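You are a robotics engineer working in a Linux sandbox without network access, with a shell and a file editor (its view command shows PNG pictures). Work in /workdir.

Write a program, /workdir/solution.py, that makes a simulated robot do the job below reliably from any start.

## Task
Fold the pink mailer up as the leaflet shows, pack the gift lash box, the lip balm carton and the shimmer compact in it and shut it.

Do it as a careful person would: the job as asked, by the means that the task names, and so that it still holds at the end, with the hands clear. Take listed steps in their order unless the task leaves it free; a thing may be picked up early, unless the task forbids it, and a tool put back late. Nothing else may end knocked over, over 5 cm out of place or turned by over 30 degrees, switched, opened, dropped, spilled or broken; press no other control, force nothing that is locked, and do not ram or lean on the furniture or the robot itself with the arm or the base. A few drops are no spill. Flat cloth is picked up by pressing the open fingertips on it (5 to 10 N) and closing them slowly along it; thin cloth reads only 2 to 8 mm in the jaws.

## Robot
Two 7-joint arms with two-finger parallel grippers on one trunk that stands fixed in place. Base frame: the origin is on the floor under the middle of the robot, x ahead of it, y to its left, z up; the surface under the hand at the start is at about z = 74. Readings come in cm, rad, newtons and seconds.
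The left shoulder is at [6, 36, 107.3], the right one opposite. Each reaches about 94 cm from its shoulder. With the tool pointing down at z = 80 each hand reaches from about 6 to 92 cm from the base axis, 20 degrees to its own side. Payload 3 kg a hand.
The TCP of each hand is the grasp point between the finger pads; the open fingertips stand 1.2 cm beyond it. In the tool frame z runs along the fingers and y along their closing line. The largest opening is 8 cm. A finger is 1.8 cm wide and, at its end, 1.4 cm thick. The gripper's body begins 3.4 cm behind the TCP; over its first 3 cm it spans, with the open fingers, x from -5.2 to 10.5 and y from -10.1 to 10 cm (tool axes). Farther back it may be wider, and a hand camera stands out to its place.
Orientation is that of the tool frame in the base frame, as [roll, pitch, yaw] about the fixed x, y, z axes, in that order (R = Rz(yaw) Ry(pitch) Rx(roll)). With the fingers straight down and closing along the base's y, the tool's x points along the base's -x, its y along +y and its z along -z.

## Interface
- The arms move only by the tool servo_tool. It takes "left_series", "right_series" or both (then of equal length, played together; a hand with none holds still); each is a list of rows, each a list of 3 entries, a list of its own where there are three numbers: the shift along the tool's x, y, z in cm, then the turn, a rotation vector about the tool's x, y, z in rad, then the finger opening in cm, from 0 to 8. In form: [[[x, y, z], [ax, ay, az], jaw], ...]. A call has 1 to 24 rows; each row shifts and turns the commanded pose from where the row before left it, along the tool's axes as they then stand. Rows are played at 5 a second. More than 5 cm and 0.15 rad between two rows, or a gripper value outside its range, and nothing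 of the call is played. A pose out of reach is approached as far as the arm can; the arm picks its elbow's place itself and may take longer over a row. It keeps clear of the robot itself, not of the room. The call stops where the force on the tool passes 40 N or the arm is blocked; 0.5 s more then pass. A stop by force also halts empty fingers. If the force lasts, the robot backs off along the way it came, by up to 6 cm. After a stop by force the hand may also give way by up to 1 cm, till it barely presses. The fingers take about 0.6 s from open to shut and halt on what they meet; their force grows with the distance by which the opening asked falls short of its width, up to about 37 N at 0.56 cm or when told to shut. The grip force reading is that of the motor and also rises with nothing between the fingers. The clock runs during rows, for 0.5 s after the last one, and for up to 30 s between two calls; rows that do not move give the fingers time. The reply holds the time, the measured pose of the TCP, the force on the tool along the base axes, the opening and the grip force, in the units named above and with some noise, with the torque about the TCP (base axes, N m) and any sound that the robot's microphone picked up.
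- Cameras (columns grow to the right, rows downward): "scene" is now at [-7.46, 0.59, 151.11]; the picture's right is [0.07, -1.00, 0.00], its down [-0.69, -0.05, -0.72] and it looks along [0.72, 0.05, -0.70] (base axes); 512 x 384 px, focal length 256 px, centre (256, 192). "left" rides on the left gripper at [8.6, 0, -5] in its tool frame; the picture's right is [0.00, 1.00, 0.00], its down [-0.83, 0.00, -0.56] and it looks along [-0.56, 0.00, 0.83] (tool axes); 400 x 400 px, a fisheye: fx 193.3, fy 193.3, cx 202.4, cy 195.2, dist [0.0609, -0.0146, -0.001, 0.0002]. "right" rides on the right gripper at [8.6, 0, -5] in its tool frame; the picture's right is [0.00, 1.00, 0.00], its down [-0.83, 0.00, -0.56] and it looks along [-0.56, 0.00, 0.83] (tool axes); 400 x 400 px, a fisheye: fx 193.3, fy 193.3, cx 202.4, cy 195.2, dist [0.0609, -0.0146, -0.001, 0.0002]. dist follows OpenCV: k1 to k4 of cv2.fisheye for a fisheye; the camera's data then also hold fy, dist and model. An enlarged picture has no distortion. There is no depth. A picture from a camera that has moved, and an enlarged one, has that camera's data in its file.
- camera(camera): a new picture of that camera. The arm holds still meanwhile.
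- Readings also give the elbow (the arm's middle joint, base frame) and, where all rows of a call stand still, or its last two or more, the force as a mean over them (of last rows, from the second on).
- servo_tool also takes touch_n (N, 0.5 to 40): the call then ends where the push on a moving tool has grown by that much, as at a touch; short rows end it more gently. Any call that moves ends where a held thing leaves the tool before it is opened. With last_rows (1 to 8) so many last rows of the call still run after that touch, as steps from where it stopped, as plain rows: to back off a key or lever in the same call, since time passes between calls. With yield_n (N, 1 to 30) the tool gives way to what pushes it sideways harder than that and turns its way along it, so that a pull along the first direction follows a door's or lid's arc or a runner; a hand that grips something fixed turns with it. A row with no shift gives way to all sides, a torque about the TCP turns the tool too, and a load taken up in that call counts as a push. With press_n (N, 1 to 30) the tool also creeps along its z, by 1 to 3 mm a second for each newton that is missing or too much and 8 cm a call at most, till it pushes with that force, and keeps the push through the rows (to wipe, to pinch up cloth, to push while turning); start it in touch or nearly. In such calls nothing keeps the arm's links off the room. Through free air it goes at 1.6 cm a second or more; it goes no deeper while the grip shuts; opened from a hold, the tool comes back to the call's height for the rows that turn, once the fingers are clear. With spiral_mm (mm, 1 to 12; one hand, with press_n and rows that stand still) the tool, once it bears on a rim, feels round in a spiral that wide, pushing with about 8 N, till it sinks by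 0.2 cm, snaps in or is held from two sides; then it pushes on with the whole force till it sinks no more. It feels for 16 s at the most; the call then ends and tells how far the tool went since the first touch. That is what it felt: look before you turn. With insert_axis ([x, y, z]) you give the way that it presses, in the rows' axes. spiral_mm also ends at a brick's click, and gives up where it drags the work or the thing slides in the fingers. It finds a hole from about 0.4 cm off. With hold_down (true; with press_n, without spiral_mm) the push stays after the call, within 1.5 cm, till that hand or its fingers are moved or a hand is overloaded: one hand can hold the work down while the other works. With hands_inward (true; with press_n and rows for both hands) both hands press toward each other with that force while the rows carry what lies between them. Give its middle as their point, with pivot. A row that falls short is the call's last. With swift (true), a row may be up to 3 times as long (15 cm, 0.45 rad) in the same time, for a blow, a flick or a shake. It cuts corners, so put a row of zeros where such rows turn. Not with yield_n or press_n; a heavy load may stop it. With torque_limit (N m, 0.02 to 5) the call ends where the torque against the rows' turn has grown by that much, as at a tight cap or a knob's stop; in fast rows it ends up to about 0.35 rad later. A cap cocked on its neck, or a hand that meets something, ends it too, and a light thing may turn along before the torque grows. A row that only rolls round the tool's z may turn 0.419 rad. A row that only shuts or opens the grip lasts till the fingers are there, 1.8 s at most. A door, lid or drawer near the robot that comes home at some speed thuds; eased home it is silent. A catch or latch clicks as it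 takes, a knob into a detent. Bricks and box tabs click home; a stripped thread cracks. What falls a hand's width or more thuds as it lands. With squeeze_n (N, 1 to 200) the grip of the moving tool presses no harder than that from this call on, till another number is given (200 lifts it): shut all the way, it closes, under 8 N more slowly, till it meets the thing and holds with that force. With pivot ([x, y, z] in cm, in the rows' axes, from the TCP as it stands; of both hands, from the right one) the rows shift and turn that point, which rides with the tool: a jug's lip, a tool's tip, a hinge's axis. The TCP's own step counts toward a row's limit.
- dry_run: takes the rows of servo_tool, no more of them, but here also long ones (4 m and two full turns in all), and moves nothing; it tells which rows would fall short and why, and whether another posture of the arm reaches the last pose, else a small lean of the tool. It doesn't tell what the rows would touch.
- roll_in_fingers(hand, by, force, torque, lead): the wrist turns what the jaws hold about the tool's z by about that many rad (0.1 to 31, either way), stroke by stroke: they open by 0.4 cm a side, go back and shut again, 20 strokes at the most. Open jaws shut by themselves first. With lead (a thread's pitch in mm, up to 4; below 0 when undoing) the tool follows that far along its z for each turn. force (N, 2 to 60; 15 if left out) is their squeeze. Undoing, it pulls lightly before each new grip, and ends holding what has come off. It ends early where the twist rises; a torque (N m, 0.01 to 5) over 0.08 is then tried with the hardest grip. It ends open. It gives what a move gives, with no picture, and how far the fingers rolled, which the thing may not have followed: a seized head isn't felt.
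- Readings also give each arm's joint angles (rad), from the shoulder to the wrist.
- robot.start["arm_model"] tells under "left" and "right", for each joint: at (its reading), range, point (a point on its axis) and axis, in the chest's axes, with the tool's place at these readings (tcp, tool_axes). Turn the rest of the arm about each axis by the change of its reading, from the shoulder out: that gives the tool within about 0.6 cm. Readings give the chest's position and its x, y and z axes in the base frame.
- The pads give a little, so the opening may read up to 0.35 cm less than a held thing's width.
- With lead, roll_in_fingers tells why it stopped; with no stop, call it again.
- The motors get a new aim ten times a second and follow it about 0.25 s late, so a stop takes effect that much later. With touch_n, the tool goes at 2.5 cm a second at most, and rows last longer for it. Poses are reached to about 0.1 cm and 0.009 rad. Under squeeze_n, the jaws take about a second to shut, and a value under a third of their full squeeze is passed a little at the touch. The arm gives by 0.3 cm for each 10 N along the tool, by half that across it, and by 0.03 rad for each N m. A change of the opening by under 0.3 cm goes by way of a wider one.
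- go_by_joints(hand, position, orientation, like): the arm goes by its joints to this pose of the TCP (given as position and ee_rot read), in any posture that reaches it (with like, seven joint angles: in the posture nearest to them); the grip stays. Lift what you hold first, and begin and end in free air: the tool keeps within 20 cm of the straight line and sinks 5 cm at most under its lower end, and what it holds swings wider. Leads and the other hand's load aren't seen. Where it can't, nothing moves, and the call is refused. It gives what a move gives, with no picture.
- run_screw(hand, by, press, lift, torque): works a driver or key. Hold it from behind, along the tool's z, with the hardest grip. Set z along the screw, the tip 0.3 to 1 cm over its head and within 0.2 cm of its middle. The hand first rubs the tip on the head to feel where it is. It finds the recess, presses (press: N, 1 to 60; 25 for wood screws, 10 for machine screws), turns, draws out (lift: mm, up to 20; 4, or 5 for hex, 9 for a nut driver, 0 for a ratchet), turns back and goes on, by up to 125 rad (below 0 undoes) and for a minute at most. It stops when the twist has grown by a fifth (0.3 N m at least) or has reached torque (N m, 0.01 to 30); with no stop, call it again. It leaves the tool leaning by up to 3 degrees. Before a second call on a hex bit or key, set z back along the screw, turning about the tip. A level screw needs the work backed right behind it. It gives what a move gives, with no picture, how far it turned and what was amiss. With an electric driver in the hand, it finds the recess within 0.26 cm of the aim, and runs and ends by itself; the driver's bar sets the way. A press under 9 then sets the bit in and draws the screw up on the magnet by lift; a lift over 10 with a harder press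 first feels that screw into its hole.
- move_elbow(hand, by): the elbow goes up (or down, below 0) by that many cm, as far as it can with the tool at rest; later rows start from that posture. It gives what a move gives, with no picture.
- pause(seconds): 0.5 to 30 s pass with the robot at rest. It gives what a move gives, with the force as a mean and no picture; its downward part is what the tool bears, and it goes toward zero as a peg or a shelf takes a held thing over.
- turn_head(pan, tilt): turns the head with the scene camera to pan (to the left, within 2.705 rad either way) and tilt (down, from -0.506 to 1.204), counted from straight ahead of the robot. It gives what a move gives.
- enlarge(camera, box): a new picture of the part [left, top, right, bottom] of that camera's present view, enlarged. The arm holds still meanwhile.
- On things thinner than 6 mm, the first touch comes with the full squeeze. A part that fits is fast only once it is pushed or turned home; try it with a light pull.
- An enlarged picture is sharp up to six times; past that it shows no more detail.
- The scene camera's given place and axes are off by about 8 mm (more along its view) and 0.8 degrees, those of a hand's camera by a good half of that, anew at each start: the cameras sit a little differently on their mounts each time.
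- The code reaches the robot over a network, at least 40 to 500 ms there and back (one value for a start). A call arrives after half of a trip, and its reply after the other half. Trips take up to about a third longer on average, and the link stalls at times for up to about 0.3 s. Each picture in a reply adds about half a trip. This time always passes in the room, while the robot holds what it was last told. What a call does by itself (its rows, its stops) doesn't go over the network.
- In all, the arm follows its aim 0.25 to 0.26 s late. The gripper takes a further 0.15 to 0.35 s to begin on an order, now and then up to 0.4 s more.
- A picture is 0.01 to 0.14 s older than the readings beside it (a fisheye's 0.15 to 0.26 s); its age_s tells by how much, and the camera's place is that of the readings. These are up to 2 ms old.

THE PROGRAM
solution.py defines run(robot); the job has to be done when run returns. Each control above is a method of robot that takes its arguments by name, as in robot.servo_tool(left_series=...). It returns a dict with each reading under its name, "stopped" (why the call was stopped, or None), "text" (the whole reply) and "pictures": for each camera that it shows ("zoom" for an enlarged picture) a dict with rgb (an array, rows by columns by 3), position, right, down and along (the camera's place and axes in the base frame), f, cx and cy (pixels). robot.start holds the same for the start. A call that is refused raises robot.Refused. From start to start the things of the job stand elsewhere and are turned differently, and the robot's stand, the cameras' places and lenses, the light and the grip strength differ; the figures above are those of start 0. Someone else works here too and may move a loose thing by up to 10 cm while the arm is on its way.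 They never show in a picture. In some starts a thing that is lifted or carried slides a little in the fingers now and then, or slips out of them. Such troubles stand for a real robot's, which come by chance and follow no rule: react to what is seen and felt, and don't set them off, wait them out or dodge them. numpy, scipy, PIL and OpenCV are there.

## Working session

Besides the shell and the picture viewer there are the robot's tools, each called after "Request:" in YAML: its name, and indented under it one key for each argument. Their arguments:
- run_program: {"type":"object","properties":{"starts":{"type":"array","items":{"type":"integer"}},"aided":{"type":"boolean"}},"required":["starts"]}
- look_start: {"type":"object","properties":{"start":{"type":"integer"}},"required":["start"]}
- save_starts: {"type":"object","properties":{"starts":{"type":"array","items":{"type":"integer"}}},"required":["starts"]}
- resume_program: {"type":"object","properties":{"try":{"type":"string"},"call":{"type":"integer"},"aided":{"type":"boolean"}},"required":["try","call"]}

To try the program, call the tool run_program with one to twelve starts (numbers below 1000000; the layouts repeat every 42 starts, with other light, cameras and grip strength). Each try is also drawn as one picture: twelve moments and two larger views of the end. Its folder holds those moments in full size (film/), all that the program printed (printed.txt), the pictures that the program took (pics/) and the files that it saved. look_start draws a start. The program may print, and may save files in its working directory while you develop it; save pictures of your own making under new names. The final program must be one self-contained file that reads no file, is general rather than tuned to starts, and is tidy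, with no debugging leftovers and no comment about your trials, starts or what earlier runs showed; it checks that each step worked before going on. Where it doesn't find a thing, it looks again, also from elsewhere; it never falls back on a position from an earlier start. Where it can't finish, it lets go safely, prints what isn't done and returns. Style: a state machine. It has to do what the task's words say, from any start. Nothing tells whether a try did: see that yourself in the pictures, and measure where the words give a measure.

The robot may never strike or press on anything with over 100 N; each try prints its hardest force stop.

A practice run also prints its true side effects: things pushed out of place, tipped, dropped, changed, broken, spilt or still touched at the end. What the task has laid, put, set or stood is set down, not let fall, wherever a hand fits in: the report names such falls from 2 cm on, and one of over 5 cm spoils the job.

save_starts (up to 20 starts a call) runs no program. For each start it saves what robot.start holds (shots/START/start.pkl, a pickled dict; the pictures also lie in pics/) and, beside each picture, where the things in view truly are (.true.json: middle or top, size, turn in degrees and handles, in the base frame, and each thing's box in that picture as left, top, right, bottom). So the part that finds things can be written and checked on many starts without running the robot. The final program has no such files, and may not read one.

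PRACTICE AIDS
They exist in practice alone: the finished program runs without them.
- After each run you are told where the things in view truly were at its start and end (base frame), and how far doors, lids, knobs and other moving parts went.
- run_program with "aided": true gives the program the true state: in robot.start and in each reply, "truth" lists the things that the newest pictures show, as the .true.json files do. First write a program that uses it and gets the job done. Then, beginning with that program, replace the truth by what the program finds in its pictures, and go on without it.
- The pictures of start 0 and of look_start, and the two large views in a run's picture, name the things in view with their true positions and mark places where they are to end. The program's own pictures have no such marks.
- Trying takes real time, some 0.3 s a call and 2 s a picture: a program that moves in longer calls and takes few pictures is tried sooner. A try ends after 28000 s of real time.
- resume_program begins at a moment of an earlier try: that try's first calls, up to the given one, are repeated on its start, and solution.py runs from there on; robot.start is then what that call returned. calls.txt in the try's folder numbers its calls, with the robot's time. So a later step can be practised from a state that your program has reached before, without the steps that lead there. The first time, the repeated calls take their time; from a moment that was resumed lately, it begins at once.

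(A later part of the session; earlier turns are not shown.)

Request:
run_program:
  starts: [127,171,100,89,109]
  aided: true

```text
start 127: the program ran to its end; ended at 1039 s after 515 calls; force stops 3, the hardest at 44 N; side effects: none; picture: runs/067_start127/film.png
truly, at the start (base frame, cm): pink mailer middle [55.9, 10.0, 74.1], turned -86.0 degrees; gift lash box middle [69.8, -24.9, 75.4], turned -7.0 degrees; pink mailer inside top [56.3, 10.0, 74.3], turned -86.0 degrees; lip balm carton middle [61.1, -23.9, 75.4], turned -7.0 degrees; shimmer compact middle [52.4, -22.8, 75.4], turned -97.0 degrees; pink mailer back wall middle [65.5, 10.7, 74.1], turned to -0.0 degrees (shut 90.0, open 0.0); gift board middle [61.1, -23.9, 74.3], turned -97.0 degrees; pink mailer left back ear middle [64.3, 23.5, 74.1], turned to 0.0 degrees (shut 90.0, open 0.0); pink mailer lid middle [74.8, 11.5, 74.1], turned to 0.0 degrees (shut 90.0, open 0.0); pink mailer left outer wall middle [54.9, 23.4, 74.1], turned to 0.0 degrees (shut 90.0, open 0.0); pink mailer right back ear middle [66.3, -2.1, 74.1], turned to 0.0 degrees (shut 90.0, open 0.0); pink mailer left lid wing middle [74.1, 23.0, 74.1], turned to 0.0 degrees (shut 90.0, open 0.0); pink mailer front wall middle [46.5, 9.2, 74.1], turned to 0.0 degrees (shut 90.0, open 0.0); pink mailer right outer wall middle [57.0, -3.5, 74.1], turned to 0.0 degrees (shut 90.0, open 0.0); pink mailer left wall top middle [54.6, 26.9, 74.1], turned to 0.0 degrees (shut 90.0, open 0.0); pink mailer right lid wing middle [75.9, 0.0, 74.1], turned to 0.0 degrees (shut 90.0, open 0.0)
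truly, at the end (base frame, cm): pink mailer middle [50.8, 14.5, 74.1], turned -90.0 degrees; gift lash box middle [50.8, 19.6, 75.1], turned -90.0 degrees; pink mailer inside top [51.2, 14.5, 74.3], turned -90.0 degrees; lip balm carton middle [50.7, 9.0, 75.1], turned -91.0 degrees; shimmer compact middle [50.9, 14.3, 75.1], turned -114.0 degrees; pink mailer left lid wing middle [54.5, 23.5, 86.3], turned to 94.4 degrees (shut 90.0, open 0.0); pink mailer left wall top middle [50.9, 24.5, 80.5], turned to 89.0 degrees (shut 90.0, open 0.0); pink mailer left outer wall middle [50.9, 24.8, 77.3], turned to 89.5 degrees (shut 90.0, open 0.0); pink mailer left inner wall middle [50.9, 24.1, 77.4], turned to 90.4 degrees (shut 90.0, open 0.0); pink mailer left back ear middle [54.7, 24.5, 77.4], turned to 89.5 degrees (shut 90.0, open 0.0); pink mailer tuck flap middle [52.9, 14.5, 93.3], turned to 67.8 degrees (shut 90.0, open 0.0); pink mailer lid middle [56.7, 14.4, 86.6], turned to 15.6 degrees (shut 90.0, open 0.0)
truly, parts that move: pink mailer back wall turns from 90 (shut) to 0 (open) degrees: -0 at the start, -0 to 151.3 on the way, 84.5 at the end; pink mailer left back ear turns from 90 (shut) to 0 (open) degrees: 0 at the start, -41 to 145.7 on the way, 89.5 at the end; pink mailer lid turns from 90 (shut) to 0 (open) degrees: 0 at the start, -2.8 to 33.2 on the way, 15.6 at the end; pink mailer left outer wall turns from 90 (shut) to 0 (open) degrees: 0 at the start, 0 to 90.5 on the way, 89.5 at the end; pink mailer right back ear turns from 90 (shut) to 0 (open) degrees: 0 at the start, -41 to 146.8 on the way, 89.5 at the end; pink mailer left lid wing turns from 90 (shut) to 0 (open) degrees: 0 at the start, 0 to 172 on the way, 94.4 at the end; pink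 mailer front wall turns from 90 (shut) to 0 (open) degrees: 0 at the start, 0 to 98.4 on the way, 86.7 at the end; pink mailer right outer wall turns from 90 (shut) to 0 (open) degrees: 0 at the start, -0.1 to 90.5 on the way, 89.5 at the end

start 171: the program ran to its end; ended at 948 s after 502 calls; force stops 0; side effects: none; picture: runs/067_start171/film.png
truly, at the start (base frame, cm): pink mailer middle [53.2, 16.0, 74.1], turned -73.0 degrees; gift lash box middle [63.6, -16.9, 75.4], turned 71.0 degrees; pink mailer inside top [53.5, 16.1, 74.3], turned -73.0 degrees; lip balm carton middle [60.6, -25.2, 75.4], turned 71.0 degrees; shimmer compact middle [57.7, -33.5, 75.4], turned -19.0 degrees; pink mailer back wall middle [62.3, 18.8, 74.1], turned to -0.0 degrees (shut 90.0, open 0.0); pink mailer front wall middle [44.1, 13.2, 74.1], turned to 0.0 degrees (shut 90.0, open 0.0); pink mailer right outer wall middle [57.1, 3.0, 74.1], turned to 0.0 degrees (shut 90.0, open 0.0); pink mailer left outer wall middle [49.2, 28.9, 74.1], turned to 0.0 degrees (shut 90.0, open 0.0); pink mailer right back ear middle [65.9, 6.4, 74.1], turned to 0.0 degrees (shut 90.0, open 0.0); pink mailer left back ear middle [58.4, 31.0, 74.1], turned to 0.0 degrees (shut 90.0, open 0.0); pink mailer right front ear middle [47.9, 0.9, 74.1], turned to -0.0 degrees (shut 90.0, open 0.0); pink mailer right wall top middle [58.1, -0.3, 74.1], turned to 0.0 degrees (shut 90.0, open 0.0); pink mailer left front ear middle [40.4, 25.5, 74.1], turned to -0.0 degrees (shut 90.0, open 0.0); pink mailer left wall top middle [48.2, 32.2, 74.1], turned to 0.0 degrees (shut 90.0, open 0.0); pink mailer lid middle [71.3, 21.5, 74.1], turned to 0.0 degrees (shut 90.0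, open 0.0)
truly, at the end (base frame, cm): pink mailer middle [53.7, 18.0, 74.1], turned -90.0 degrees; gift lash box middle [54.3, 21.5, 75.1], turned 90.0 degrees; pink mailer inside top [54.1, 18.0, 74.3], turned -90.0 degrees; lip balm carton middle [53.5, 12.1, 75.1], turned 90.0 degrees; shimmer compact middle [53.9, 16.8, 75.1], turned -25.0 degrees; pink mailer left wall top middle [53.7, 32.3, 79.3], turned to 55.2 degrees (shut 90.0, open 0.0); pink mailer left inner wall middle [53.7, 29.1, 80.3], turned to 62.5 degrees (shut 90.0, open 0.0); pink mailer left lid wing middle [58.7, 27.1, 87.0], turned to 93.0 degrees (shut 90.0, open 0.0); pink mailer left front ear middle [49.8, 28.2, 77.4], turned to 86.6 degrees (shut 90.0, open 0.0); pink mailer left outer wall middle [53.7, 30.4, 76.6], turned to 50.3 degrees (shut 90.0, open 0.0); pink mailer left back ear middle [57.4, 28.3, 77.4], turned to 83.8 degrees (shut 90.0, open 0.0); pink mailer tuck flap middle [59.7, 18.0, 94.9], turned to 47.3 degrees (shut 90.0, open 0.0); pink mailer front wall middle [47.0, 18.0, 77.3], turned to 84.5 degrees (shut 90.0, open 0.0); pink mailer lid middle [61.1, 18.0, 86.7], turned to -1.3 degrees (shut 90.0, open 0.0); gift board middle [60.6, -25.2, 74.3], turned -19.0 degrees
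truly, parts that move: pink mailer back wall turns from 90 (shut) to 0 (open) degrees: -0 at the start, -0.1 to 152.9 on the way, 86.1 at the end; pink mailer front wall turns from 90 (shut) to 0 (open) degrees: 0 at the start, 0 to 98.5 on the way, 84.5 at the end; pink mailer right outer wall turns from 90 (shut) to 0 (open) degrees: 0 at the start, -0.2 to 90.4 on the way, 89.5 at the end; pink mailer left outer wall turns from 90 (shut) to 0 (open) degrees: 0 at the start, 0 to 90.4 on the way, 50.3 at the end; pink mailer right back ear turns from 90 (shut) to 0 (open) degrees: 0 at the start, -46.6 to 150.2 on the way, 89.5 at the end; pink mailer left back ear turns from 90 (shut) to 0 (open) degrees: 0 at the start, -46.6 to 145.6 on the way, 83.8 at the end; pink mailer right front ear turns from 90 (shut) to 0 (open) degrees: -0 at the start, -0 to 155.4 on the way, 89.5 at the end; pink mailer right wall top turns from 90 (shut) to 0 (open) degrees: 0 at the start, -0.2 to 98.5 on the way, 88.2 at the end

start 100: the program ran to its end; ended at 1260 s after 665 calls; force stops 0; side effects: none; picture: runs/067_start100/film.png
truly, at the start (base frame, cm): pink mailer middle [40.1, 17.3, 74.1], turned -67.0 degrees; gift lash box middle [50.5, -17.9, 75.4], turned 64.0 degrees; pink mailer inside top [40.4, 17.4, 74.3], turned -67.0 degrees; lip balm carton middle [46.7, -25.8, 75.4], turned 64.0 degrees; shimmer compact middle [42.9, -33.8, 75.4], turned -26.0 degrees; pink mailer lid middle [57.5, 24.6, 74.1], turned to 0.0 degrees (shut 90.0, open 0.0); pink mailer tuck flap middle [65.9, 28.1, 74.1], turned to -0.0 degrees (shut 90.0, open 0.0); pink mailer right lid wing middle [62.1, 14.0, 74.1], turned to 0.0 degrees (shut 90.0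, open 0.0); pink mailer back wall middle [48.9, 21.0, 74.1], turned to -0.0 degrees (shut 90.0, open 0.0); gift board middle [46.7, -25.8, 74.3], turned -26.0 degrees; pink mailer right back ear middle [53.7, 9.1, 74.1], turned to 0.0 degrees (shut 90.0, open 0.0); pink mailer left lid wing middle [53.2, 35.3, 74.1], turned to 0.0 degrees (shut 90.0, open 0.0); mailer leaflet middle [86.7, 12.1, 87.3], turned -85.0 degrees; pink mailer left back ear middle [43.8, 32.8, 74.1], turned to 0.0 degrees (shut 90.0, open 0.0); pink mailer right outer wall middle [45.3, 4.8, 74.1], turned to 0.0 degrees (shut 90.0, open 0.0); pink mailer right wall top middle [46.6, 1.6, 74.1], turned to 0.0 degrees (shut 90.0, open 0.0)
truly, at the end (base frame, cm): pink mailer left wall top middle [50.9, 24.6, 80.5], turned to 89.6 degrees (shut 90.0, open 0.0); pink mailer left outer wall middle [50.9, 25.0, 77.3], turned to 89.6 degrees (shut 90.0, open 0.0); pink mailer left inner wall middle [51.0, 24.3, 77.4], turned to 89.7 degrees (shut 90.0, open 0.0); gift board middle [46.7, -25.8, 74.3], turned -26.0 degrees; pink mailer lid middle [52.1, 14.7, 80.2], turned to 90.9 degrees (shut 90.0, open 0.0)
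truly, parts that move: pink mailer lid turns from 90 (shut) to 0 (open) degrees: 0 at the start, -1.7 to 90.9 on the way, 90.9 at the end; pink mailer tuck flap turns from 90 (shut) to 0 (open) degrees: -0 at the start, -0.5 to 117.4 on the way, 88.7 at the end; pink mailer right lid wing turns from 90 (shut) to 0 (open) degrees: 0 at the start, 0 to 172 on the way, 90.4 at the end; pink mailer back wall turns from 90 (shut) to 0 (open) degrees: -0 at the start, -0 to 152.7 on the way, 91.2 at the end; pink mailer right back ear turns from 90 (shut) to 0 (open) degrees: 0 at the start, -46.2 to 149.6 on the way, 89.6 at the end; pink mailer left lid wing turns from 90 (shut) to 0 (open) degrees: 0 at the start, 0 to 172 on the way, 94.8 at the end; pink mailer left back ear turns from 90 (shut) to 0 (open) degrees: 0 at the start, -46.2 to 146.7 on the way, 89.6 at the end; pink mailer right outer wall turns from 90 (shut) to 0 (open) degrees: 0 at the start, -0.7 to 90.5 on the way, 89.6 at the end

start 89: the program ran to its end; ended at 1165 s after 529 calls; force stops 1, the hardest at 40 N; side effects: none; picture: runs/067_start89/film.png
truly, at the start (base frame, cm): pink mailer middle [44.5, 10.3, 74.1], turned -59.0 degrees; gift lash box middle [41.0, -32.3, 75.4], turned 173.0 degrees; pink mailer inside top [44.8, 10.5, 74.3], turned -59.0 degrees; lip balm carton middle [49.7, -33.4, 75.4], turned 173.0 degrees; shimmer compact middle [58.4, -34.4, 75.4], turned 83.0 degrees; gift board middle [49.7, -33.4, 74.3], turned 83.0 degrees; pink mailer right back ear middle [59.2, 4.1, 74.1], turned to 0.0 degrees (shut 90.0, open 0.0); pink mailer right lid wing middle [66.8, 10.2, 74.1], turned to 0.0 degrees (shut 90.0, open 0.0); pink mailer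 right outer wall middle [51.4, -1.3, 74.1], turned to 0.0 degrees (shut 90.0, open 0.0); pink mailer right wall top middle [53.2, -4.3, 74.1], turned to 0.0 degrees (shut 90.0, open 0.0); pink mailer right inner wall middle [55.0, -7.2, 74.1], turned to 0.0 degrees (shut 90.0, open 0.0); pink mailer back wall middle [52.7, 15.2, 74.1], turned to -0.0 degrees (shut 90.0, open 0.0); pink mailer lid middle [60.7, 20.0, 74.1], turned to 0.0 degrees (shut 90.0, open 0.0); pink mailer tuck flap middle [68.4, 24.7, 74.1], turned to -0.0 degrees (shut 90.0, open 0.0); pink mailer right front ear middle [43.0, -5.6, 74.1], turned to -0.0 degrees (shut 90.0, open 0.0); mailer leaflet middle [93.1, 15.3, 87.3], turned -95.0 degrees
truly, at the end (base frame, cm): pink mailer middle [53.9, 14.4, 74.1], turned -93.0 degrees; gift board middle [49.7, -33.4, 74.3], turned 83.0 degrees; pink mailer left wall top middle [54.5, 24.4, 80.5], turned to 89.2 degrees (shut 90.0, open 0.0); pink mailer left front ear middle [50.7, 24.6, 77.4], turned to 89.5 degrees (shut 90.0, open 0.0); pink mailer left outer wall middle [54.5, 24.8, 77.3], turned to 89.5 degrees (shut 90.0, open 0.0); pink mailer left inner wall middle [54.5, 24.0, 77.4], turned to 90.1 degrees (shut 90.0, open 0.0); pink mailer left lid wing middle [54.9, 23.4, 77.9], turned to 95.4 degrees (shut 90.0, open 0.0)
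truly, parts that move: pink mailer right back ear turns from 90 (shut) to 0 (open) degrees: 0 at the start, -39.3 to 148.2 on the way, 89.5 at the end; pink mailer right lid wing turns from 90 (shut) to 0 (open) degrees: 0 at the start, 0 to 172 on the way, 95.9 at the end; pink mailer right outer wall turns from 90 (shut) to 0 (open) degrees: 0 at the start, 0 to 90.5 on the way, 89.5 at the end; pink mailer right wall top turns from 90 (shut) to 0 (open) degrees: 0 at the start, -0.4 to 90.5 on the way, 89.4 at the end; pink mailer right inner wall turns from 90 (shut) to 0 (open) degrees: 0 at the start, 0 to 120.5 on the way, 90 at the end; pink mailer back wall turns from 90 (shut) to 0 (open) degrees: -0 at the start, -0 to 150.9 on the way, 86.9 at the end; pink mailer lid turns from 90 (shut) to 0 (open) degrees: 0 at the start, -2.8 to 95.6 on the way, 95.1 at the end; pink mailer tuck flap turns from 90 (shut) to 0 (open) degrees: -0 at the start, -0 to 114.8 on the way, 83.9 at the end

start 109: the program ran to its end; ended at 1240 s after 552 calls; force stops 1, the hardest at 41 N; side effects: none; picture: runs/067_start109/film.png
truly, at the start (base frame, cm): pink mailer middle [62.5, 16.3, 74.1], turned 17.0 degrees; gift lash box middle [65.0, -9.6, 75.4], turned 43.0 degrees; pink mailer inside top [62.4, 16.7, 74.3], turned 17.0 degrees; lip balm carton middle [58.6, -15.7, 75.4], turned 43.0 degrees; shimmer compact middle [52.2, -21.7, 75.4], turned -47.0 degrees; gift board middle [58.6, -15.7, 74.3], turned -47.0 degrees; pink mailer left back ear middle [47.5, 21.6, 74.1], turned to 0.0 degrees (shut 90.0, open 0.0); pink mailer left lid wing middle [45.9, 31.2, 74.1], turned to 0.0 degrees (shut 90.0, open 0.0); pink mailer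 back wall middle [59.7, 25.5, 74.1], turned to -0.0 degrees (shut 90.0, open 0.0); pink mailer left outer wall middle [49.6, 12.4, 74.1], turned to 0.0 degrees (shut 90.0, open 0.0); pink mailer lid middle [57.0, 34.4, 74.1], turned to 0.0 degrees (shut 90.0, open 0.0); pink mailer left wall top middle [46.3, 11.3, 74.1], turned to 0.0 degrees (shut 90.0, open 0.0); pink mailer left inner wall middle [43.0, 10.3, 74.1], turned to 0.0 degrees (shut 90.0, open 0.0); pink mailer tuck flap middle [54.3, 43.1, 74.1], turned to -0.0 degrees (shut 90.0, open 0.0); pink mailer left front ear middle [53.0, 3.5, 74.1], turned to -0.0 degrees (shut 90.0, open 0.0); pink mailer right lid wing middle [68.0, 38.0, 74.1], turned to 0.0 degrees (shut 90.0, open 0.0)
truly, at the end (base frame, cm): pink mailer middle [49.0, 17.4, 74.1], turned -88.0 degrees; gift lash box middle [48.8, 20.9, 75.1], turned 92.0 degrees; pink mailer inside top [49.4, 17.5, 74.3], turned -88.0 degrees; lip balm carton middle [49.2, 11.3, 75.1], turned 91.0 degrees; shimmer compact middle [49.3, 16.1, 75.1], turned -60.0 degrees; pink mailer left wall top middle [48.6, 31.3, 79.7], turned to 43.1 degrees (shut 90.0, open 0.0); pink mailer left lid wing middle [52.2, 26.4, 86.4], turned to 97.1 degrees (shut 90.0, open 0.0); pink mailer left inner wall middle [48.7, 28.1, 80.4], turned to 74.1 degrees (shut 90.0, open 0.0); pink mailer left outer wall middle [48.7, 29.6, 76.8], turned to 55.7 degrees (shut 90.0, open 0.0); pink mailer left front ear middle [44.9, 27.3, 77.4], turned to 90.2 degrees (shut 90.0, open 0.0); pink mailer tuck flap middle [51.3, 17.5, 93.9], turned to 59.4 degrees (shut 90.0, open 0.0); pink mailer left back ear middle [52.4, 27.7, 77.3], turned to 86.1 degrees (shut 90.0, open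 0.0); pink mailer lid middle [54.8, 17.6, 86.6], turned to 10.1 degrees (shut 90.0, open 0.0); pink mailer front wall middle [42.3, 17.2, 77.3], turned to 84.2 degrees (shut 90.0, open 0.0)
truly, parts that move: pink mailer left back ear turns from 90 (shut) to 0 (open) degrees: 0 at the start, -42.4 to 147.2 on the way, 86.1 at the end; pink mailer left lid wing turns from 90 (shut) to 0 (open) degrees: 0 at the start, 0 to 172 on the way, 97.1 at the end; pink mailer back wall turns from 90 (shut) to 0 (open) degrees: -0 at the start, -0 to 151.7 on the way, 87.9 at the end; pink mailer left outer wall turns from 90 (shut) to 0 (open) degrees: 0 at the start, -0.3 to 90.4 on the way, 55.7 at the end; pink mailer lid turns from 90 (shut) to 0 (open) degrees: 0 at the start, -1.4 to 21.7 on the way, 10.1 at the end; pink mailer left wall top turns from 90 (shut) to 0 (open) degrees: 0 at the start, 0 to 98.6 on the way, 43.1 at the end; pink mailer left inner wall turns from 90 (shut) to 0 (open) degrees: 0 at the start, 0 to 106.7 on the way, 74.1 at the end; pink mailer tuck flap turns from 90 (shut) to 0 (open) degrees: -0 at the start, -0 to 101.5 on the way, 59.4 at the end
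```

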